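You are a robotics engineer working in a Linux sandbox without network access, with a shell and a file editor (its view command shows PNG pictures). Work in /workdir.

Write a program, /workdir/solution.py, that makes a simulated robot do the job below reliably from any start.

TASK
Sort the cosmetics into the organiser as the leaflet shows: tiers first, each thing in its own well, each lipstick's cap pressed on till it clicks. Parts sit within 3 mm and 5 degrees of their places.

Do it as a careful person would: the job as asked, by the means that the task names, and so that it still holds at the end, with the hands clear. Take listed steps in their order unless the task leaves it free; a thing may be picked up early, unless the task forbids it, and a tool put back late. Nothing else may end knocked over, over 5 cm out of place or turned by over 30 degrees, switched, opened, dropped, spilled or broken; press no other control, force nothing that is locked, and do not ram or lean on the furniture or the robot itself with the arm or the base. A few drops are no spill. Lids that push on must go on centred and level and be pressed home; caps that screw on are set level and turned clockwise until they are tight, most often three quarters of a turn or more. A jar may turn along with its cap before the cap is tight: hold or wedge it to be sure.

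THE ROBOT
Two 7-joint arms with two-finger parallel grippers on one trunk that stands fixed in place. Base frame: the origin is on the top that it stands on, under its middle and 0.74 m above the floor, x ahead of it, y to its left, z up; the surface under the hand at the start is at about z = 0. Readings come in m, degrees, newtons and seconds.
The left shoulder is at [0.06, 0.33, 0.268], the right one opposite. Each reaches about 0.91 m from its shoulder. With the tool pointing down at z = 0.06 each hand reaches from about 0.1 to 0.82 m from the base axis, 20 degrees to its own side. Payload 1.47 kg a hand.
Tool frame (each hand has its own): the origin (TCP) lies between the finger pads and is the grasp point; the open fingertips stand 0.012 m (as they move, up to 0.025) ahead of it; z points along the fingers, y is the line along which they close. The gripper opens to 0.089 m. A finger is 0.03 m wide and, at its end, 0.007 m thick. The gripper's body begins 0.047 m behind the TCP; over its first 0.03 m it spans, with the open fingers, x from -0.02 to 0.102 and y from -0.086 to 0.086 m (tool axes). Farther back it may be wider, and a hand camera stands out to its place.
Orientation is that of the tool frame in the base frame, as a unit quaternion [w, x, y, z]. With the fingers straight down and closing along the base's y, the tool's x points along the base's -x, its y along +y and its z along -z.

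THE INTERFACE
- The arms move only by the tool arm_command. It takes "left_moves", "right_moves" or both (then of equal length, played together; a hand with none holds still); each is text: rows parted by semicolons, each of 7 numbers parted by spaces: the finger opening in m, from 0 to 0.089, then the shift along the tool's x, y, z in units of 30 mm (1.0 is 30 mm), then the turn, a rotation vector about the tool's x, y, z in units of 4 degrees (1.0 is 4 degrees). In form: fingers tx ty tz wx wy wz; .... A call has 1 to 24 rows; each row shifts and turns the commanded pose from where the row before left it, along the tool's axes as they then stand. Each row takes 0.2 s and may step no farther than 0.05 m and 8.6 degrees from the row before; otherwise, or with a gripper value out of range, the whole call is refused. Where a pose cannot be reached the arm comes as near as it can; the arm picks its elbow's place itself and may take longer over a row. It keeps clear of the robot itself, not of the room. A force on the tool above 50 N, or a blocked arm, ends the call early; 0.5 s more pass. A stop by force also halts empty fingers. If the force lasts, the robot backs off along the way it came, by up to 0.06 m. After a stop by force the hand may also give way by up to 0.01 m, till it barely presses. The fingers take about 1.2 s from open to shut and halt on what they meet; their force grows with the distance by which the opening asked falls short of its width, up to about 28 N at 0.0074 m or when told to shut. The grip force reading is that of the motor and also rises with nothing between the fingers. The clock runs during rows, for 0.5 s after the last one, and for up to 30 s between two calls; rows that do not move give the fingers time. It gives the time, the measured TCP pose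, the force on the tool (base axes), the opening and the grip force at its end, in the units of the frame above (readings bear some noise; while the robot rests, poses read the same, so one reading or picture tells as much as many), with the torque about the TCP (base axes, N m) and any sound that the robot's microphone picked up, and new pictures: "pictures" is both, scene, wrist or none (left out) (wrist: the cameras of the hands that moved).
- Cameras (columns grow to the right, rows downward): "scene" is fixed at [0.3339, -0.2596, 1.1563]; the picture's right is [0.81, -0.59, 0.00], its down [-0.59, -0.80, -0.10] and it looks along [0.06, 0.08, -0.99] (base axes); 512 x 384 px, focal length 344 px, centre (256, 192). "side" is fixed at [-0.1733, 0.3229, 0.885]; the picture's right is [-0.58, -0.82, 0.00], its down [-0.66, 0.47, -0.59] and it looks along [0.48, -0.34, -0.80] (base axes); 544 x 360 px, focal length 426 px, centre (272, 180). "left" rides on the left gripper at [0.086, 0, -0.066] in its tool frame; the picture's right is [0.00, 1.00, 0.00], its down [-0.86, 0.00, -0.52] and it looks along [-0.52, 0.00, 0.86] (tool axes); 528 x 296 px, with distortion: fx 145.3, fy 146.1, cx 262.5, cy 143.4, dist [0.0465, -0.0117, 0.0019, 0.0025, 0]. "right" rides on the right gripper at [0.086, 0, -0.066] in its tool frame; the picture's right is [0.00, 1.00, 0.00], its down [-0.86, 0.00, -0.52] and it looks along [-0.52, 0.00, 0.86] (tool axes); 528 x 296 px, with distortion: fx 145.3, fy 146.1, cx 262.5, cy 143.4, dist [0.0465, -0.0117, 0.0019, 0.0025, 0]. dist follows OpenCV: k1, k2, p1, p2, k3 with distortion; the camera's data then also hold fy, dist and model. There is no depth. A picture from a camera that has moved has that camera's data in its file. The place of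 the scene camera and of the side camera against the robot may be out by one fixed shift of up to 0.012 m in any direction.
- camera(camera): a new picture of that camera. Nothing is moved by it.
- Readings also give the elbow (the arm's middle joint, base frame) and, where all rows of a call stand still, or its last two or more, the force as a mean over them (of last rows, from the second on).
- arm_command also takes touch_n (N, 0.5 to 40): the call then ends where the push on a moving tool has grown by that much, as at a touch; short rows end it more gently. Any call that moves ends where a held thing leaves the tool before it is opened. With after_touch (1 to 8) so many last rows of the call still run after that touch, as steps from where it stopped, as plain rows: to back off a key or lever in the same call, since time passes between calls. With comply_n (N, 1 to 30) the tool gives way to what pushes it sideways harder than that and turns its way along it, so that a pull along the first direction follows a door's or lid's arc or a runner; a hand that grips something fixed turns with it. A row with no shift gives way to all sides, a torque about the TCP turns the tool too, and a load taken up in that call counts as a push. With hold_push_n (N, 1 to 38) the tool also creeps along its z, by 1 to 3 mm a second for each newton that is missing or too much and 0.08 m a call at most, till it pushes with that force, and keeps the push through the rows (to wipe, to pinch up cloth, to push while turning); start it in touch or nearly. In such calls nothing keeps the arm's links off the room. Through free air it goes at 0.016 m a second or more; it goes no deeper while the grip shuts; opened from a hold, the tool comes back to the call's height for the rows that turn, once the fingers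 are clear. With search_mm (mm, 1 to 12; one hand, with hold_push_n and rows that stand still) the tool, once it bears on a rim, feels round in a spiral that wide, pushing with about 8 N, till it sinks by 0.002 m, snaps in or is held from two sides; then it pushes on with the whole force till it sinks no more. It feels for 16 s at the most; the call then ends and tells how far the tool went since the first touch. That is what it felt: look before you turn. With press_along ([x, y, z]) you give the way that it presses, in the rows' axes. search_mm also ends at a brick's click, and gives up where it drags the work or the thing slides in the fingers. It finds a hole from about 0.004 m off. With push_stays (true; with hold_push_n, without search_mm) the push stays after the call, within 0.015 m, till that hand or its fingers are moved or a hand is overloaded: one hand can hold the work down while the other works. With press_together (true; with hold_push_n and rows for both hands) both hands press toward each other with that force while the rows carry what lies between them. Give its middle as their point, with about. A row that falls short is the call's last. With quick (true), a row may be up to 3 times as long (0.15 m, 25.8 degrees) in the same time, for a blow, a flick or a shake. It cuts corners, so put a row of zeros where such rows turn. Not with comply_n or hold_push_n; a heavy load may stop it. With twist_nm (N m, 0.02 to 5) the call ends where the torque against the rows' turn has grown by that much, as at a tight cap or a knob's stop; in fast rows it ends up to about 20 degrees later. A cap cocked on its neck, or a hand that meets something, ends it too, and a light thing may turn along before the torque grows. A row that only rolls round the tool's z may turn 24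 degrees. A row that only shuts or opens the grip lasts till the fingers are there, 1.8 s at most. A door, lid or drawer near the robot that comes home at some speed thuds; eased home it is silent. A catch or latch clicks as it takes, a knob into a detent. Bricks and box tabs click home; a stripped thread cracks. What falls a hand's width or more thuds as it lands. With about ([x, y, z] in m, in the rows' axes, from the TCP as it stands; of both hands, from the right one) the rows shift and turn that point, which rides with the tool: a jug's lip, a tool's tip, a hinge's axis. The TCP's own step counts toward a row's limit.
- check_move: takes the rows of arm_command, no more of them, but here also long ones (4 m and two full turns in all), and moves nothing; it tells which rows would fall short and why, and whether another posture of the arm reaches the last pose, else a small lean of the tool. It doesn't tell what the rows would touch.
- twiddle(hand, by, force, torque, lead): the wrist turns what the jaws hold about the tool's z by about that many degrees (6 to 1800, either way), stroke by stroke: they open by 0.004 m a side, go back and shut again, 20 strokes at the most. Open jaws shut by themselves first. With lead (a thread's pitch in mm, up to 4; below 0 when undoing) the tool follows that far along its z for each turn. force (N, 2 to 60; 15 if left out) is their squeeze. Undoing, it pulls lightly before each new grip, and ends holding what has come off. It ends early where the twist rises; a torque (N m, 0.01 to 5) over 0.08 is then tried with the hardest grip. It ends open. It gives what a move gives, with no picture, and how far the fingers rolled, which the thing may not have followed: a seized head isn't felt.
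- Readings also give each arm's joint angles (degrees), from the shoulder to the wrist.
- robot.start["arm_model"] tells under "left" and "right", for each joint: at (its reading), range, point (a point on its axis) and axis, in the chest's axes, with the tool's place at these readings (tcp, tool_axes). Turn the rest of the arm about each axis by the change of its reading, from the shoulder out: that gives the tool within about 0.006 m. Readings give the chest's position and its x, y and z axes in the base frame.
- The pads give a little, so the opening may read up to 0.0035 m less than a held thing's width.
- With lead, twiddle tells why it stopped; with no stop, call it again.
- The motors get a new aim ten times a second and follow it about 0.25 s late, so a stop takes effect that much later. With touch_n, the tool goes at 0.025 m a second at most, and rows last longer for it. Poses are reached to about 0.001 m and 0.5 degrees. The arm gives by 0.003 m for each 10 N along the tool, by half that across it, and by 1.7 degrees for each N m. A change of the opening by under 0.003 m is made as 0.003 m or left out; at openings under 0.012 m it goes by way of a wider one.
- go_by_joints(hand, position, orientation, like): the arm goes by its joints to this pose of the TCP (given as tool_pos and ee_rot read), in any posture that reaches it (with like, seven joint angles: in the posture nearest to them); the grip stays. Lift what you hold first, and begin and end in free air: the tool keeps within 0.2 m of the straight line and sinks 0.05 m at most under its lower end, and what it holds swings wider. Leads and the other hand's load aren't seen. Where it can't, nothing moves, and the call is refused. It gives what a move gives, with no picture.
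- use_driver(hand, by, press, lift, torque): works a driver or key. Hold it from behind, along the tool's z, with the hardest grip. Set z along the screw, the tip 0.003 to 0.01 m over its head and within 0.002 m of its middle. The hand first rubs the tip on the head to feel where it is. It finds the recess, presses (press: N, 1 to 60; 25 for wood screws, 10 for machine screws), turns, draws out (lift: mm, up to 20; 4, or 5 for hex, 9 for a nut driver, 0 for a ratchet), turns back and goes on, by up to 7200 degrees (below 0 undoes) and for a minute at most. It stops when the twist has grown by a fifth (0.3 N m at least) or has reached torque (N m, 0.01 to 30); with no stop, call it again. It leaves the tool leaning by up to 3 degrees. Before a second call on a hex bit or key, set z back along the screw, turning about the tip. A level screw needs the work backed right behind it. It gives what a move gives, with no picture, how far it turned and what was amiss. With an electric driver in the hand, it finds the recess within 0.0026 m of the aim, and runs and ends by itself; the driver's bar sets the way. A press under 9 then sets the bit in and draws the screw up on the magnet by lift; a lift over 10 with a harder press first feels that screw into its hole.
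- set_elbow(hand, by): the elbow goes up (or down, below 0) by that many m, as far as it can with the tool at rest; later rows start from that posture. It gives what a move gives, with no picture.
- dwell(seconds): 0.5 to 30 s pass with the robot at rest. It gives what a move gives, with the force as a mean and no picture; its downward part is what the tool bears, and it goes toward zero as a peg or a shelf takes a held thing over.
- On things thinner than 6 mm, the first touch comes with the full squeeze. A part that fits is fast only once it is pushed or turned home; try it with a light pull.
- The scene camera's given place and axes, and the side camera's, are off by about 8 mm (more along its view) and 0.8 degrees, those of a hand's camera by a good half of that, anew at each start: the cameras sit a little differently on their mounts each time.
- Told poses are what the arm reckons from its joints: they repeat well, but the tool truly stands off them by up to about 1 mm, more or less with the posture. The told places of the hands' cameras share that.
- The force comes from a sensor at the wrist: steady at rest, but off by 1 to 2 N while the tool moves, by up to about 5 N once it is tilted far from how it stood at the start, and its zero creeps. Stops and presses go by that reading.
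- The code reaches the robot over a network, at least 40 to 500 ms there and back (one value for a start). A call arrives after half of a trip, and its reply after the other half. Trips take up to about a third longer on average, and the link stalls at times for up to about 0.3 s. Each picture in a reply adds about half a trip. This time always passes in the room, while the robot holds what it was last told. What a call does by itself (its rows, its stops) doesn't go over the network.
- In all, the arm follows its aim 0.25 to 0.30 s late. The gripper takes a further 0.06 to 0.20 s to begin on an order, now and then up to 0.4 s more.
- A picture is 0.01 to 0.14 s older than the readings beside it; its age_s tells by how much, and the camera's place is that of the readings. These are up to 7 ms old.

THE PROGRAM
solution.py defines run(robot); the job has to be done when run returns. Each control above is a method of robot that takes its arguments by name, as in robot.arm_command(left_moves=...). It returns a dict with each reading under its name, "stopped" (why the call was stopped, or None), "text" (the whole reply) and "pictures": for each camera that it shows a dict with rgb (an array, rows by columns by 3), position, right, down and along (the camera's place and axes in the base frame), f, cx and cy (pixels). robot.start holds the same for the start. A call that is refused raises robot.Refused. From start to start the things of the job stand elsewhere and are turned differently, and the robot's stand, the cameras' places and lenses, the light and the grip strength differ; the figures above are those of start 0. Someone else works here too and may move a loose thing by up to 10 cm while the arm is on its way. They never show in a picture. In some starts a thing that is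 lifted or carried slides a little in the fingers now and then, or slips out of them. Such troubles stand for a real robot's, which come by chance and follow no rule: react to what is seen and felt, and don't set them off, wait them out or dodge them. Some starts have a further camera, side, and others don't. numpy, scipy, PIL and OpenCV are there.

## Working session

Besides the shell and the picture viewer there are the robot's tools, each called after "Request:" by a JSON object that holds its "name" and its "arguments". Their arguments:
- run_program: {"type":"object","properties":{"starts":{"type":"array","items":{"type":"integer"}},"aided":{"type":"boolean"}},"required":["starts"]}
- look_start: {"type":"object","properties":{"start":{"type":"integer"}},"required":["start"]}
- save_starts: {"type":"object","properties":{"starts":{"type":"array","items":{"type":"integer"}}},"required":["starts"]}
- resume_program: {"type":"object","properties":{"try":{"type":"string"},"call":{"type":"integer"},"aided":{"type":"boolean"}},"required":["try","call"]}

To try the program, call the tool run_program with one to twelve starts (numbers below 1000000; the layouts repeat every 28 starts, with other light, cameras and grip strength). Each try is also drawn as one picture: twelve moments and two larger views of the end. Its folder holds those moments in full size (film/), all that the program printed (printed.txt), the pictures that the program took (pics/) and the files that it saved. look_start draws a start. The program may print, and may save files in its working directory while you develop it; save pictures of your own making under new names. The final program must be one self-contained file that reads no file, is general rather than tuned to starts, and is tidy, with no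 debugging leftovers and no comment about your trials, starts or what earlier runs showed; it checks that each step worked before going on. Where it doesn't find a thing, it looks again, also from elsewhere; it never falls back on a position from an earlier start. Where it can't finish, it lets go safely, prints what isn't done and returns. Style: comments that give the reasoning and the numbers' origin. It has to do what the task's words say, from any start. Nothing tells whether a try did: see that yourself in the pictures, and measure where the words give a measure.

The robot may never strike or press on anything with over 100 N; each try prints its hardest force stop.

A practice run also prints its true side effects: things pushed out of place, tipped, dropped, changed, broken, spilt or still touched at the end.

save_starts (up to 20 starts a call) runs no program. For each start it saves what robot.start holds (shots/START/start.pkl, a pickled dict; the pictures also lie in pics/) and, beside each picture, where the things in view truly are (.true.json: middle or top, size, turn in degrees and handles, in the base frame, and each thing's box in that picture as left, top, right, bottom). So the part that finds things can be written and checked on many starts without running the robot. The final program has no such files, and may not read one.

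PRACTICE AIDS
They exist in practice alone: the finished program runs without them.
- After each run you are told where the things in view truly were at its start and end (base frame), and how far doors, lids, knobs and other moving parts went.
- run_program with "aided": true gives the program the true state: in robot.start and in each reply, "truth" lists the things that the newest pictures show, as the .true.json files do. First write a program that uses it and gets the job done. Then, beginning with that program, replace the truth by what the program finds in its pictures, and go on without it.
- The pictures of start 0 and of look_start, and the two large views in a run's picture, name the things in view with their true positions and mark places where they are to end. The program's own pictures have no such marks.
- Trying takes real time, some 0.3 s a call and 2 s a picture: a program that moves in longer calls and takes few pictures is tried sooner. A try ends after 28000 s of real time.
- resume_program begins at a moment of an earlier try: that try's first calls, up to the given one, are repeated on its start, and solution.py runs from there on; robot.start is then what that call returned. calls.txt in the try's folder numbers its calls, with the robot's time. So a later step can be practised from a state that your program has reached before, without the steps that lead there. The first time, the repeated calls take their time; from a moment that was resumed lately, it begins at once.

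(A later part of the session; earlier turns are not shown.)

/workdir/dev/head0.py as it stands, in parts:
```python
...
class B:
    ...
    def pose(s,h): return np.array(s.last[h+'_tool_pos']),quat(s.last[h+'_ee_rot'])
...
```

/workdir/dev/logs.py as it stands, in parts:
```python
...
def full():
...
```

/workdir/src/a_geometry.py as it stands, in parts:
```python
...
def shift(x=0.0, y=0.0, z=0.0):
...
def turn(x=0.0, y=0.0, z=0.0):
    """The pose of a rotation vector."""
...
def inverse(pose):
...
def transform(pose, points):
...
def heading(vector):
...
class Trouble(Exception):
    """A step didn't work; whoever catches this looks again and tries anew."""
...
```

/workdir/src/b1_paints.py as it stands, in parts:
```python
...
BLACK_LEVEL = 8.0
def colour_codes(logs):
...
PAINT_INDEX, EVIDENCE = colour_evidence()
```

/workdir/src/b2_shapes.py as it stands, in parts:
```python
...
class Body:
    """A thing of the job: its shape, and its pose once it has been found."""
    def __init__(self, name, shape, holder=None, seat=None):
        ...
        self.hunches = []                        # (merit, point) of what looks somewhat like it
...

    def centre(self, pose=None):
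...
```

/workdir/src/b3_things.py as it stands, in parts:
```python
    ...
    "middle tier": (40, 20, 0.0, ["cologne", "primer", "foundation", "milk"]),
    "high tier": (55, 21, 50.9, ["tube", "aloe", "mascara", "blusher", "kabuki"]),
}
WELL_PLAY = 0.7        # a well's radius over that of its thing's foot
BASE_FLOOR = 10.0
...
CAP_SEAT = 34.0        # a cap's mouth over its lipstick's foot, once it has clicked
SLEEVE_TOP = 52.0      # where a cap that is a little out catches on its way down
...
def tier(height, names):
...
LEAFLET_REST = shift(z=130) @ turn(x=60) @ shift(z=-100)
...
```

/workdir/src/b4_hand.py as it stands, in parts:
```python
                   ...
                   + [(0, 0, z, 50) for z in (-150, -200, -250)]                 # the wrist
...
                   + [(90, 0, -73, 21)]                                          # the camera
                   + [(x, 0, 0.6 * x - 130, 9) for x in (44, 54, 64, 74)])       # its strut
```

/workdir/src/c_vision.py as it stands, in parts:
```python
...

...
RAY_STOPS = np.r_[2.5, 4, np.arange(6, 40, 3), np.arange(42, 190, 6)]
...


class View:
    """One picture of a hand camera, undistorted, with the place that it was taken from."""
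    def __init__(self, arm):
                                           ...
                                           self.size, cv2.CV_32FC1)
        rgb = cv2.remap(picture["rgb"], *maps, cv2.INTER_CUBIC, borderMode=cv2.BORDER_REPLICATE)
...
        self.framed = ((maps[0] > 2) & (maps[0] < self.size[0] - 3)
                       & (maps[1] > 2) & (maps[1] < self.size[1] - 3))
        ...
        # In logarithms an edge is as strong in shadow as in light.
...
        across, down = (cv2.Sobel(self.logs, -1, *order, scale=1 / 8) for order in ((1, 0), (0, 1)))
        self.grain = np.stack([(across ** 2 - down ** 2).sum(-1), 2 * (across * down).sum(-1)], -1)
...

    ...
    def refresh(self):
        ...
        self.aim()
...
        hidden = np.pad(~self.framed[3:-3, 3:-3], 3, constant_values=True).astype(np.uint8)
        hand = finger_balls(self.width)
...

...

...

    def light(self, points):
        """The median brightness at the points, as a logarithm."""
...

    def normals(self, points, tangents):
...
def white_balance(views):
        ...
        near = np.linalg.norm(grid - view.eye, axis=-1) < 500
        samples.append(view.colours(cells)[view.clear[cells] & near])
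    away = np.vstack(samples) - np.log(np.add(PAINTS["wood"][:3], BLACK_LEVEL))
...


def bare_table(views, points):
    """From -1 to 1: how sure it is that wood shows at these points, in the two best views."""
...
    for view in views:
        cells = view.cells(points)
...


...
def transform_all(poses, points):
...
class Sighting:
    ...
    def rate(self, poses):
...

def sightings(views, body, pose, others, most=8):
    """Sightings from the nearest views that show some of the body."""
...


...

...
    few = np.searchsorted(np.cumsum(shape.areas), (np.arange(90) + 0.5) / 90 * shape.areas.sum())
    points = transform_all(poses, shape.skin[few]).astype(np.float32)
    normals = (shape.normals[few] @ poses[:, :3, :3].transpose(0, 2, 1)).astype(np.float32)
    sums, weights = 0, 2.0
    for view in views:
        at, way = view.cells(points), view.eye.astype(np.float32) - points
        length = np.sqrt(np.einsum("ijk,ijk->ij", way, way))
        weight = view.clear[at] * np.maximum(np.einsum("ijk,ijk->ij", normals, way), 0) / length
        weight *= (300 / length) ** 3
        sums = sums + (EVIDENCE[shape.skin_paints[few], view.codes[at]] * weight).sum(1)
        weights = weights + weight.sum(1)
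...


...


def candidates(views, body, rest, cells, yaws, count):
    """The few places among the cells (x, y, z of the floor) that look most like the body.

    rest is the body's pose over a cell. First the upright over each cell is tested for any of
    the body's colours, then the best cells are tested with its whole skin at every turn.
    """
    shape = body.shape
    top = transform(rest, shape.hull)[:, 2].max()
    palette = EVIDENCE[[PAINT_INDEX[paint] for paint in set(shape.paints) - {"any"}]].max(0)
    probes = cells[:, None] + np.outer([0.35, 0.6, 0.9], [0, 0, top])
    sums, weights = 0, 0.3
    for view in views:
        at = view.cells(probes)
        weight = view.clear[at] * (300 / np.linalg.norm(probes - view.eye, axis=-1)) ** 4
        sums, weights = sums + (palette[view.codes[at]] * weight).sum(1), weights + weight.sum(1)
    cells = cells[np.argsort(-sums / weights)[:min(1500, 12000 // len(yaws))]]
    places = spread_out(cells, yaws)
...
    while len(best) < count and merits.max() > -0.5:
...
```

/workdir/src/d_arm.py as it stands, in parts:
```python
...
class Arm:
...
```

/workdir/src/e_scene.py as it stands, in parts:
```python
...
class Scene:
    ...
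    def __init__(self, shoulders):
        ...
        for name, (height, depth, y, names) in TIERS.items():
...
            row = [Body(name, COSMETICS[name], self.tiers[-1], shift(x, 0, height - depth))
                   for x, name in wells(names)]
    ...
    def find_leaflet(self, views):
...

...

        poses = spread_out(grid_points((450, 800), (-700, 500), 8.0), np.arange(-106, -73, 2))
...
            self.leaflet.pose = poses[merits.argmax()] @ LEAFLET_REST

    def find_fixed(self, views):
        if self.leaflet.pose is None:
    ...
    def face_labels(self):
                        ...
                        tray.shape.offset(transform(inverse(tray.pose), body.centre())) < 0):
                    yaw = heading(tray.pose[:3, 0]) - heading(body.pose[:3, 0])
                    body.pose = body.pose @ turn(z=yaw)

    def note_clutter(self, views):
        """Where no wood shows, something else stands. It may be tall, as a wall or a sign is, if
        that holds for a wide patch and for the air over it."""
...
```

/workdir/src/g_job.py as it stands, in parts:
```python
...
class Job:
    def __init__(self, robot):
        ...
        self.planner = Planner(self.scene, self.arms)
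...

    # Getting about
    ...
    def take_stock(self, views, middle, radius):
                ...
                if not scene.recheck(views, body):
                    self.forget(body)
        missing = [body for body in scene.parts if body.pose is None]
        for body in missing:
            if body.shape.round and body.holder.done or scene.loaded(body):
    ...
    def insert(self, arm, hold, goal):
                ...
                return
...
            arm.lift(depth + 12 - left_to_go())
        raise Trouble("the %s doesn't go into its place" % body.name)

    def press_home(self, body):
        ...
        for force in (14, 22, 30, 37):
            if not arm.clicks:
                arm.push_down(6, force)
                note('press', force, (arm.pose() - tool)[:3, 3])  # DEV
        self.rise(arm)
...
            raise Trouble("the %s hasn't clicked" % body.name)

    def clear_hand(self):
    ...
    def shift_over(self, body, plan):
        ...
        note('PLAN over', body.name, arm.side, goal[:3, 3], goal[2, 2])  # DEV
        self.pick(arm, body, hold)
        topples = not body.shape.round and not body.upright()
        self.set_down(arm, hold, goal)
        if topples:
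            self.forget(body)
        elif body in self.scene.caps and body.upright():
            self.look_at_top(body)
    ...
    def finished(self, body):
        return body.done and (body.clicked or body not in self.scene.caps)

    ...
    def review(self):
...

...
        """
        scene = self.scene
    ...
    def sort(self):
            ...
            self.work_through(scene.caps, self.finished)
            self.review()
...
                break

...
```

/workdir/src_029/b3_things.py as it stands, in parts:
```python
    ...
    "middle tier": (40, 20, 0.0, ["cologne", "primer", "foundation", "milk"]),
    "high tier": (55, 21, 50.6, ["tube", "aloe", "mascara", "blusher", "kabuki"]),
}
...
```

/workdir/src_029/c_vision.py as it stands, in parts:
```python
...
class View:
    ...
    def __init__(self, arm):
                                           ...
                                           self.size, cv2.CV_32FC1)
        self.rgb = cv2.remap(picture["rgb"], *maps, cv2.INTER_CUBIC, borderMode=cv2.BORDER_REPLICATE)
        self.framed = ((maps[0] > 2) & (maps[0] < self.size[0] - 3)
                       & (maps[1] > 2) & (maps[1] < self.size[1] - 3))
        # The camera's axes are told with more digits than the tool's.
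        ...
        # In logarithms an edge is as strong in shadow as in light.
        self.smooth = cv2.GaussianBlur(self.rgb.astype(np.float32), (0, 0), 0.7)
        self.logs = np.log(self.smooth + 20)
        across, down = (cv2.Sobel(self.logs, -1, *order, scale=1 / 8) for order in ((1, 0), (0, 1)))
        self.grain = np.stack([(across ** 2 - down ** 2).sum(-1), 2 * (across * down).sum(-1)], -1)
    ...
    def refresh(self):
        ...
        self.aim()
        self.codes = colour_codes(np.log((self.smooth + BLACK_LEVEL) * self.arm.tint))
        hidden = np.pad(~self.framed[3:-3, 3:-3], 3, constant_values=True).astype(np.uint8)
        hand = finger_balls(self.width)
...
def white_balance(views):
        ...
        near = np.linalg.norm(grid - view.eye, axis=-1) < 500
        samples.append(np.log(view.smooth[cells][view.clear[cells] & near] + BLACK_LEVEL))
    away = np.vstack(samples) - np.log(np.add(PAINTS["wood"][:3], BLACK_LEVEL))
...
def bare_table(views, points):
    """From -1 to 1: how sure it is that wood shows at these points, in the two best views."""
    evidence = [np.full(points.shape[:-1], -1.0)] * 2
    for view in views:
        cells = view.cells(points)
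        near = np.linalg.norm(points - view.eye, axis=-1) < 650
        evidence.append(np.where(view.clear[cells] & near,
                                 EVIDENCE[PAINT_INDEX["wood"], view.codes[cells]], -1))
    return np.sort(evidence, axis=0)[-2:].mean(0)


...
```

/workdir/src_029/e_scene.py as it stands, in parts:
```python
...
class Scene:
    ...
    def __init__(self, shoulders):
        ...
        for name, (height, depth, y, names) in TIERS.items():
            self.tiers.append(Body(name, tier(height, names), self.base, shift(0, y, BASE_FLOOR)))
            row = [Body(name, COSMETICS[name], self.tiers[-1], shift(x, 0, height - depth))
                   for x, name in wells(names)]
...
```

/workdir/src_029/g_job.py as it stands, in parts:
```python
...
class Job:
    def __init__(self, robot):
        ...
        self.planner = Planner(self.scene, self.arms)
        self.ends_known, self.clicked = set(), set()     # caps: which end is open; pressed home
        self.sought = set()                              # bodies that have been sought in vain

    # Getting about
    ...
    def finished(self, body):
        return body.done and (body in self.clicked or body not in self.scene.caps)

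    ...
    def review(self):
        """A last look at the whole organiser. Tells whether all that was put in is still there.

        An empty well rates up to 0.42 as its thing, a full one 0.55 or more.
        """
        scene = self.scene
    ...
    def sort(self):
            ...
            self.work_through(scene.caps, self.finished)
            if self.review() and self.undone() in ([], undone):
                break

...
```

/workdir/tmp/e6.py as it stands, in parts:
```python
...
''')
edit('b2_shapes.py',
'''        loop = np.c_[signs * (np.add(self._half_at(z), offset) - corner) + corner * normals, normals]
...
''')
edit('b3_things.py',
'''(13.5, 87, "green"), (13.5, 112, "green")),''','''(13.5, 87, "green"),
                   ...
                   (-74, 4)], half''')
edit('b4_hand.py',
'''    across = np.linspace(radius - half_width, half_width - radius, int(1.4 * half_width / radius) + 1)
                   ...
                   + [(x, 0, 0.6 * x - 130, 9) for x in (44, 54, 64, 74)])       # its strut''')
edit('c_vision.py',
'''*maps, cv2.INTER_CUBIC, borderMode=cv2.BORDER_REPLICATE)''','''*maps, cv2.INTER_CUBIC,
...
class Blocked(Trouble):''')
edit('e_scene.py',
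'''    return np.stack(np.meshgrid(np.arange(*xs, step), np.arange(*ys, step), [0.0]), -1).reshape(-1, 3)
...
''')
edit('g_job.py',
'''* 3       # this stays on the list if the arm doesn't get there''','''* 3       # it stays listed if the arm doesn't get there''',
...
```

```bash
cd /workdir/tmp; grep -n "\.rgb\|\.smooth" ../src/*.py ../dev/st.py ../dev/f1.py | cut -c1-140; cat > e7.py <<'EOF'
from ed import *
# --- memory
edit('c_vision.py',
'''        self.rgb = cv2.remap(picture["rgb"], *maps, cv2.INTER_CUBIC,
                             borderMode=cv2.BORDER_REPLICATE)
''','''        rgb = cv2.remap(picture["rgb"], *maps, cv2.INTER_CUBIC, borderMode=cv2.BORDER_REPLICATE)
        self.rgb = rgb  # DEV
''',
'''        self.smooth = cv2.GaussianBlur(self.rgb.astype(np.float32), (0, 0), 0.7)
        self.logs = np.log(self.smooth + 20)
''','''        self.logs = np.log(cv2.GaussianBlur(rgb.astype(np.float32), (0, 0), 0.7) + NOISE_FLOOR)
''',
'''        self.codes = colour_codes(np.log((self.smooth + BLACK_LEVEL) * self.arm.tint))
''','''        self.codes = colour_codes(self.colours() + np.log(self.arm.tint)).astype(np.int32)
''',
'''    def light(self, points):
        """The median brightness at the points, as a logarithm."""
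        return np.median(np.log((self.smooth[self.cells(points)] + BLACK_LEVEL)).mean(1))
''','''    def colours(self, cells=...):
        """Red, green and blue, as the logarithms that paints are compared by."""
        return np.log(np.exp(self.logs[cells]) - NOISE_FLOOR + BLACK_LEVEL)

    def light(self, points):
        """The median brightness at the points, as a logarithm."""
        return np.median(self.colours(self.cells(points)).mean(1))
''',
'''np.log(view.smooth[cells][view.clear[cells] & near] + BLACK_LEVEL))''','''view.colours(cells)[view.clear[cells] & near])''',
'''RAY_STOPS = np.r_[2.5, 4, np.arange(6, 40, 3), np.arange(42, 190, 6)]
''','''# How far along a line of sight it is tested for what may hide a point.
RAY_STOPS = np.r_[2.5, 4, np.arange(6, 40, 3), np.arange(42, 190, 6)]
NOISE_FLOOR = 20.0          # added to each pixel, so that grain in the dark isn't taken for edges
EDGE_POWER = 0.05 ** 2      # a change of 5 % from pixel to pixel counts as half an edge
''',
'''EDGE_POWER = 0.05 ** 2


def sightings''','''def sightings''',
'''    evidence = [np.full(points.shape[:-1], -1.0)] * 2
    for view in views:
        cells = view.cells(points)
        near = np.linalg.norm(points - view.eye, axis=-1) < 650
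        evidence.append(np.where(view.clear[cells] & near,
                                 EVIDENCE[PAINT_INDEX["wood"], view.codes[cells]], -1))
    return np.sort(evidence, axis=0)[-2:].mean(0)
''','''    best = second = np.full(points.shape[:-1], -1.0)
    for view in views:
        cells = view.cells(points)
        shown = view.clear[cells] & (np.linalg.norm(points - view.eye, axis=-1) < 650)
        wood = np.where(shown, EVIDENCE[PAINT_INDEX["wood"], view.codes[cells]], -1)
        best, second = np.maximum(best, wood), np.clip(wood, second, best)
    return (best + second) / 2
''')
between('c_vision.py','def candidates(',None,
'''def colour_merits(views, shape, poses):
    """A quick rating of many poses, by 90 points of the skin, with nothing taken to hide them."""
    few = np.searchsorted(np.cumsum(shape.areas), (np.arange(90) + 0.5) / 90 * shape.areas.sum())
    points = transform_all(poses, shape.skin[few]).astype(np.float32)
    normals = (shape.normals[few] @ poses[:, :3, :3].transpose(0, 2, 1)).astype(np.float32)
    sums, weights = 0, 2.0
    for view in views:
        at, way = view.cells(points), view.eye.astype(np.float32) - points
        length = np.sqrt(np.einsum("ijk,ijk->ij", way, way))
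        weight = view.clear[at] * np.maximum(np.einsum("ijk,ijk->ij", normals, way), 0) / length
        weight *= (300 / length) ** 3
        sums = sums + (EVIDENCE[shape.skin_paints[few], view.codes[at]] * weight).sum(1)
        weights = weights + weight.sum(1)
    return sums / weights


def in_batches(rate, poses):
    """Rates poses a thousand at a time, which keeps the arrays small."""
    return np.concatenate([rate(poses[first:first + 1000]) for first in range(0, len(poses), 1000)])


def candidates(views, body, rest, cells, yaws, count):
    """The few places among the cells (x, y, z of the floor) that look most like the body.

    rest is the body's pose over a cell. First the upright over each cell is tested for any of
    the body's colours, then the best cells are tested with its whole skin at every turn.
    """
    shape = body.shape
    top = transform(rest, shape.hull)[:, 2].max()
    palette = EVIDENCE[[PAINT_INDEX[paint] for paint in set(shape.paints) - {"any"}]].max(0)
    probes = cells[:, None] + np.outer([0.35, 0.6, 0.9], [0, 0, top])
    sums, weights = 0, 0.3
    for view in views:
        at = view.cells(probes)
        weight = view.clear[at] * (300 / np.linalg.norm(probes - view.eye, axis=-1)) ** 4
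        sums, weights = sums + (palette[view.codes[at]] * weight).sum(1), weights + weight.sum(1)
    cells = cells[np.argsort(-sums / weights)[:min(1500, 12000 // len(yaws))]]
    places = spread_out(cells, yaws)
    merits = in_batches(lambda batch: colour_merits(views, shape, batch @ rest), places)
    best, apart = [], 1.5 * max(shape.half.min(), shape.radius)
    while len(best) < count and merits.max() > -0.5:
        place = places[merits.argmax()]
        best.append(place @ rest)
        merits[np.linalg.norm(places[:, :3, 3] - place[:3, 3], axis=1) < apart] = -1
    return best
''')
edit('e_scene.py',
'''        poses = spread_out(grid_points((450, 800), (-700, 500), 8.0), np.arange(-106, -73, 2))
        x, y, _ = np.round(transform_all(poses, probes) / 4).astype(int).T
        outside, inside = bare[y + 275, x].reshape(2, -1, len(poses)).mean(1)
        if (outside - inside).max() > 0.8:
            self.leaflet.pose = poses[(outside - inside).argmax()] @ LEAFLET_REST
''','''
        def contrast(batch):
            x, y, _ = np.round(transform_all(batch, probes) / 4).astype(int).T
            outside, inside = bare[y + 275, x].reshape(2, -1, len(batch)).mean(1)
            return outside - inside

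        poses = spread_out(grid_points((450, 800), (-700, 500), 8.0), np.arange(-106, -73, 2))
        merits = in_batches(contrast, poses)
        if merits.max() > 0.8:
            self.leaflet.pose = poses[merits.argmax()] @ LEAFLET_REST
''',
'''                    yaw = heading(tray.pose[:3, 0]) - heading(body.pose[:3, 0])
                    if body.shape.crimp:        # its flat end has told its turn, but for a half
                        yaw = 180 * round(yaw / 180)
                    body.pose = body.pose @ turn(z=yaw)
''','''                    yaw = heading(tray.pose[:3, 0]) - heading(body.pose[:3, 0])
                    body.pose = body.pose @ turn(z=yaw)
''',
'''            self.tiers.append(Body(name, tier(height, names), self.base, shift(0, y, BASE_FLOOR)))
''','''            seat = shift(SIGHT_BIAS, y, BASE_FLOOR)
            self.tiers.append(Body(name, tier(height, names), self.base, seat))
''')
# --- tiers
edit('b3_things.py','-50.6,','-50.9,','(55, 21, 50.6,','(55, 21, 50.9,',
'''BASE_FLOOR = 10.0
''','''BASE_FLOOR = 10.0
SIGHT_BIAS = 0.4       # a tier lined up by sight alone stands so far left of its slot's middle
''')
edit('b4_hand.py',
'''                   + [(90, 0, -73, 21)]   ''','''                   + [(-45, 0, z, 16) for z in (-100, -120)]                     # a boss behind
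                   + [(90, 0, -73, 21)]   ''')
edit('g_job.py',
'''            arm.lift(depth + 12 - left_to_go())
''','''            # A tier that has dipped at one end has caught on the rim at the other. Its slot is
            # 1.6 longer than it is, so a step of half that toward the low end is safe.
            slope = (inverse(holder.pose @ seat) @ body.pose)[2, 0]
            if not body.shape.round and abs(slope) > 0.015:
                seat = seat @ shift(x=-0.8 * np.sign(slope))
            arm.lift(depth + 12 - left_to_go())
''',
'''        self.pick(arm, body, hold)
        self.insert(arm, hold, goal)
        view = arm.look()
''','''        self.pick(arm, body, hold)
        arm.clicks = 0
        self.insert(arm, hold, goal)
        body.clicked = arm.clicks > 0          # an easy cap may click as it is put on
        view = arm.look()
''',
'''        if not arm.clicks:
            raise Trouble("the %s hasn't clicked" % body.name)
        self.clicked.add(body)
''','''        body.clicked = arm.clicks > 0
        if not body.clicked:
            raise Trouble("the %s hasn't clicked" % body.name)
''',
'''(body in self.clicked or body not in self.scene.caps)''','''(body.clicked or body not in self.scene.caps)''',
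'''        self.ends_known, self.clicked = set(), set()     # caps: which end is open; pressed home
        self.sought = set()                              # bodies that have been sought in vain
''','''        self.ends_known = set()      # caps of which it is known which end is open
        self.sought = set()          # bodies that have been sought in vain
''',
'''        """A last look at the whole organiser. Tells whether all that was put in is still there.

        An empty well rates up to 0.42 as its thing, a full one 0.55 or more.
        """''','''        """A last look at the whole organiser: all that was put in must still be there.

        An empty well rates up to 0.42 as its thing, a full one mostly over 0.6. What is doubtful
        is sought anew, which begins with a look at its place from all sides.
        """''',
'''            self.forget(body)
        return not gone
''','''            self.forget(body)
        self.seek_lost()
''',
'''            if self.review() and self.undone() in ([], undone):
''','''            self.review()
            if self.undone() in ([], undone):
''')
edit('b2_shapes.py','''        self.done = False
''','''        self.done = False                        # whether it has been seen to sit in its place
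        self.clicked = False                     # whether it has been heard to snap home
''')
EOF
python3 e7.py; cd ..; python3 build.py; grep -n "smooth" dev/*.py | head -5; cd dev; export OMP_NUM_THREADS=1; python3 - <<'EOF' &
import sys,resource
sys.argv=['x','030_start110']
exec(open('sv2.py').read())
print(resource.getrusage(resource.RUSAGE_SELF).ru_maxrss/1024,'MB')
EOF
python3 p5.py 026_start52 026_start53 026_start55 026_start71 026_start72 027_start50 | tail -12; wait
```

```text
../src/c_vision.py:19:        self.rgb = cv2.remap(picture["rgb"], *maps, cv2.INTER_CUBIC,
../src/c_vision.py:28:        self.smooth = cv2.GaussianBlur(self.rgb.astype(np.float32), (0, 0), 0.7)
../src/c_vision.py:29:        self.logs = np.log(self.smooth + 20)
../src/c_vision.py:42:        self.codes = colour_codes(np.log((self.smooth + BLACK_LEVEL) * self.arm.tint))
../src/c_vision.py:76:        return np.median(np.log((self.smooth[self.cells(points)] + BLACK_LEVEL)).mean(1))
../src/c_vision.py:90:        samples.append(np.log(view.smooth[cells][view.clear[cells] & near] + BLACK_LEVEL))
../dev/st.py:21:    im=(v.rgb+8.)*v.arm.tint
2534 lines
dev/q5.py:9:        L=np.log(v.smooth+8).mean(2);at=lambda p:L[v.cells(S.transform(b.pose,p))]
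dev/t14.py:21:            v=sg.view;c=v.cells(S.transform(b.pose,sg.skin));col=np.log((v.smooth[c]+8.)*v.arm.tint)
dev/t15.py:16:                L=np.log((v.smooth+8)*v.arm.tint).mean(2);px=21*f*v.lens[0,0]/v.project(disc)[1][0]
030_start110 20 t70 missing [] wall 780.0
350.78515625 MB
52 t30  {(0, 0): 49, (40, 0): 7, (0, 70): 1, (80, 0): 1}
53 t26  {(0, 0): 51, (0, 70): 2, (40, 70): 1, (40, 0): 2}
55 t33 <red 1 room0 (0, 0) bad0 [22.  7.]> <red 2 room0 (0, 70) bad0 [30.  7.]> <purp1 room-20 (0, 70) bad0 [30.  7.]> <purp2 room-19 (0, 70) bad0 [30.  7.]> {(0, 0): 50, (0, 70): 7, (40, 0): 5}
71 t26 wax:r10 {(0, 0): 50, (0, 70): 1, (40, 0): 1}
72 t26  {(0, 0): 53, (40, 0): 5, (0, 70): 1}
50 t33  {(0, 0): 51, (0, 70): 1, (40, 0): 4}
```

```bash
cd /workdir/dev; cat p5.py; grep -n "PLAN over\|MOUTH" -A1 ../runs/026_start55/notes.txt | cut -c1-120 | head -40
```

```text
# offline planning of the whole job with routes
from p3 import *
def put(arm,P):
    q=arm.posture(P);x,y,z,w=S.Rotation.from_matrix(P[:3,:3]).as_quat()
    arm.reply=dict(arm.reply,**{arm.side+'_tool_pos':P[:3,3]/1000,arm.side+'_ee_rot':[w,x,y,z],arm.side+'_joint angles':q if q is not None else arm.joints()})
for run in sys.argv[1:]:
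    job,sc,pl=setup(run);out=[];t=time.time();N=[];S.note=lambda *a:N.append(a)
    park=lambda a:S.tool_pose((200,780*a.outward,350),-100*a.outward)
    for a in job.arms: put(a,park(a))
    def go(arm,goal,balls,tag):
        if arm is not pl.working: go(pl.working,park(pl.working),S.hand_balls(50),'park');pl.working=arm
        try:
            path=pl.route(arm,goal,balls);n=N[-1]
            G=np.array([S.gap(a,b) for a,b in zip(path,path[1:])]).max(0)
            bad=sum(arm.posture(p) is None for p in path[::3])
            if n[5]<8 or bad or G[0]>35 or G[1]>8: out.append('<%s room%.0f %s bad%d %s>'%(tag,n[5],n[6],bad,G.round()))
            C.append(n[6])
            if n[5]<0 and os.environ.get('V'):
                R=[(round(pl.room([p],balls,(arm.held,))),round(pl.wall_room([p],balls)),round(pl.free_room([p],balls,arm.held))) for p in path];k=np.argmin([r[2] for r in R])
                print([r[2] for r in R],path[0][:3,3].round(),path[0][:3,2].round(2),tag,arm.side,k,len(R),R[k],path[k][:3,3].round(),S.tool_yaw(path[k]),[b.name for b in sc.known() if b is not arm.held and (b.distance(S.transform(path[k],balls[:,:3]))-balls[:,3]).min()<0])
            if bad and os.environ.get('V'):
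                for p in path[::3]:
                    q=arm.posture(p);print(tag,arm.side,p[:3,3].round(),round(S.tool_yaw(p)),round(np.degrees(np.arccos(-p[2,2].clip(-1,1)))),q if q is None else q.round())

        except S.Trouble as e: out.append('<%s NOWAY>'%tag)
        put(arm,goal)
    def do(b,plan):
        arm,hold,goal=plan
        go(arm,b.pose@hold.tool,S.hand_balls(hold.span+10),b.name[:4]+'1');arm.held=b
        go(arm,goal@hold.tool,S.loaded_balls(b,S.inverse(hold.tool),hold.width),b.name[:4]+'2');arm.held=None;b.pose=goal
    C=[]
    def home(b):
        for k in range(3):
            plan,c=pl.homeward(b);tag=''
            if plan is None: plan,c=pl.relay(b),0;tag='R'
            if plan is None: out.append(b.name[:4]+':NONE');b.pose=b.home();b.done=True;return
            do(b,plan)
            if tag or c>10: out.append('%s:%s%s%.0f'%(b.name[:4],tag,plan[0].side[0],c)+(str(b.pose[:2,3].round()) if tag else ''))
            if not tag: b.done=True;return
    for b in sc.tiers: home(b)
    for b in sc.caps:
        for k in range(3):
            if b.upright(): break
            plan,c=pl.righting(b),0
            if plan is None: out.append('up:NONE');b.pose=S.shift(400,-500+60*k);break
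            do(b,plan)
            if c>12 or k>1: out.append('up%d:%s%.0f'%(k,plan[0].side[0],c))
    for b in (sc.cosmetics+sc.caps)*(not os.environ.get('V')): home(b)
    import collections
    print(run[9:],'t%.0f'%(time.time()-t),' '.join(out),dict(collections.Counter(C)),flush=True)
142:241 MOUTH red cap -.71 -.90
143:242 PLAN over red cap left [550 498 10.5] .00
144-243 travel right [200 -780 350] -260 room 40.4 [.00 .00]
--
161:284 PLAN over red cap left [550 498 10.5] .00
162-284 travel left [561 480 159] -240 room 94.0 [.00 .00]
--
171:308 PLAN over red cap left [560 480 .00] 1.00
172-308 travel left [569 464 159] -60.9 room 2.77 [.00 .00]
--
188:347 MOUTH pink cap -.90 -1.79
189:348 PLAN over pink cap left [440 -141 10.5] .00
190-349 travel left [441 -86.5 159] -208 room 80.8 [.00 .00]
--
205:387 MOUTH pink cap -2.03 -.60
206:388 PLAN over pink cap left [440 -141 10.5] .00
207-389 travel left [450 -31.3 159] -224 room 81.0 [.00 .00]
--
217:415 PLAN over pink cap right [380 -360 .00] 1.00
218-416 travel left [200 780 390] -100 room 32.3 [40.0 .00]
--
245:495 MOUTH purple cap -1.95 -.74
246:496 PLAN over purple cap left [440 .00 .00] 1.00
247-497 travel left [127 -201 159] -200 room 14.5 [.00 .00]
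```

```bash
cd /workdir; ls; ls src; wc -l src/*; grep -n "min(enough" -n src/*.py
```

```text
build.py
dev
pics
runs
shots
solution.py
src
src_017
src_021
src_023
src_025
src_026
src_028
src_029
start0
tmp
tools_m.py
a_geometry.py
b1_paints.py
b2_shapes.py
b3_things.py
b4_hand.py
c_vision.py
d_arm.py
e_scene.py
f_plan.py
g_job.py
   100 src/a_geometry.py
    64 src/b1_paints.py
   162 src/b2_shapes.py
    93 src/b3_things.py
    39 src/b4_hand.py
   397 src/c_vision.py
   231 src/d_arm.py
   370 src/e_scene.py
   358 src/f_plan.py
   641 src/g_job.py
  2455 total
src/f_plan.py:150:        if (most < min(enough, 0) - 20       # by so much the robot's own shapes are too large
```

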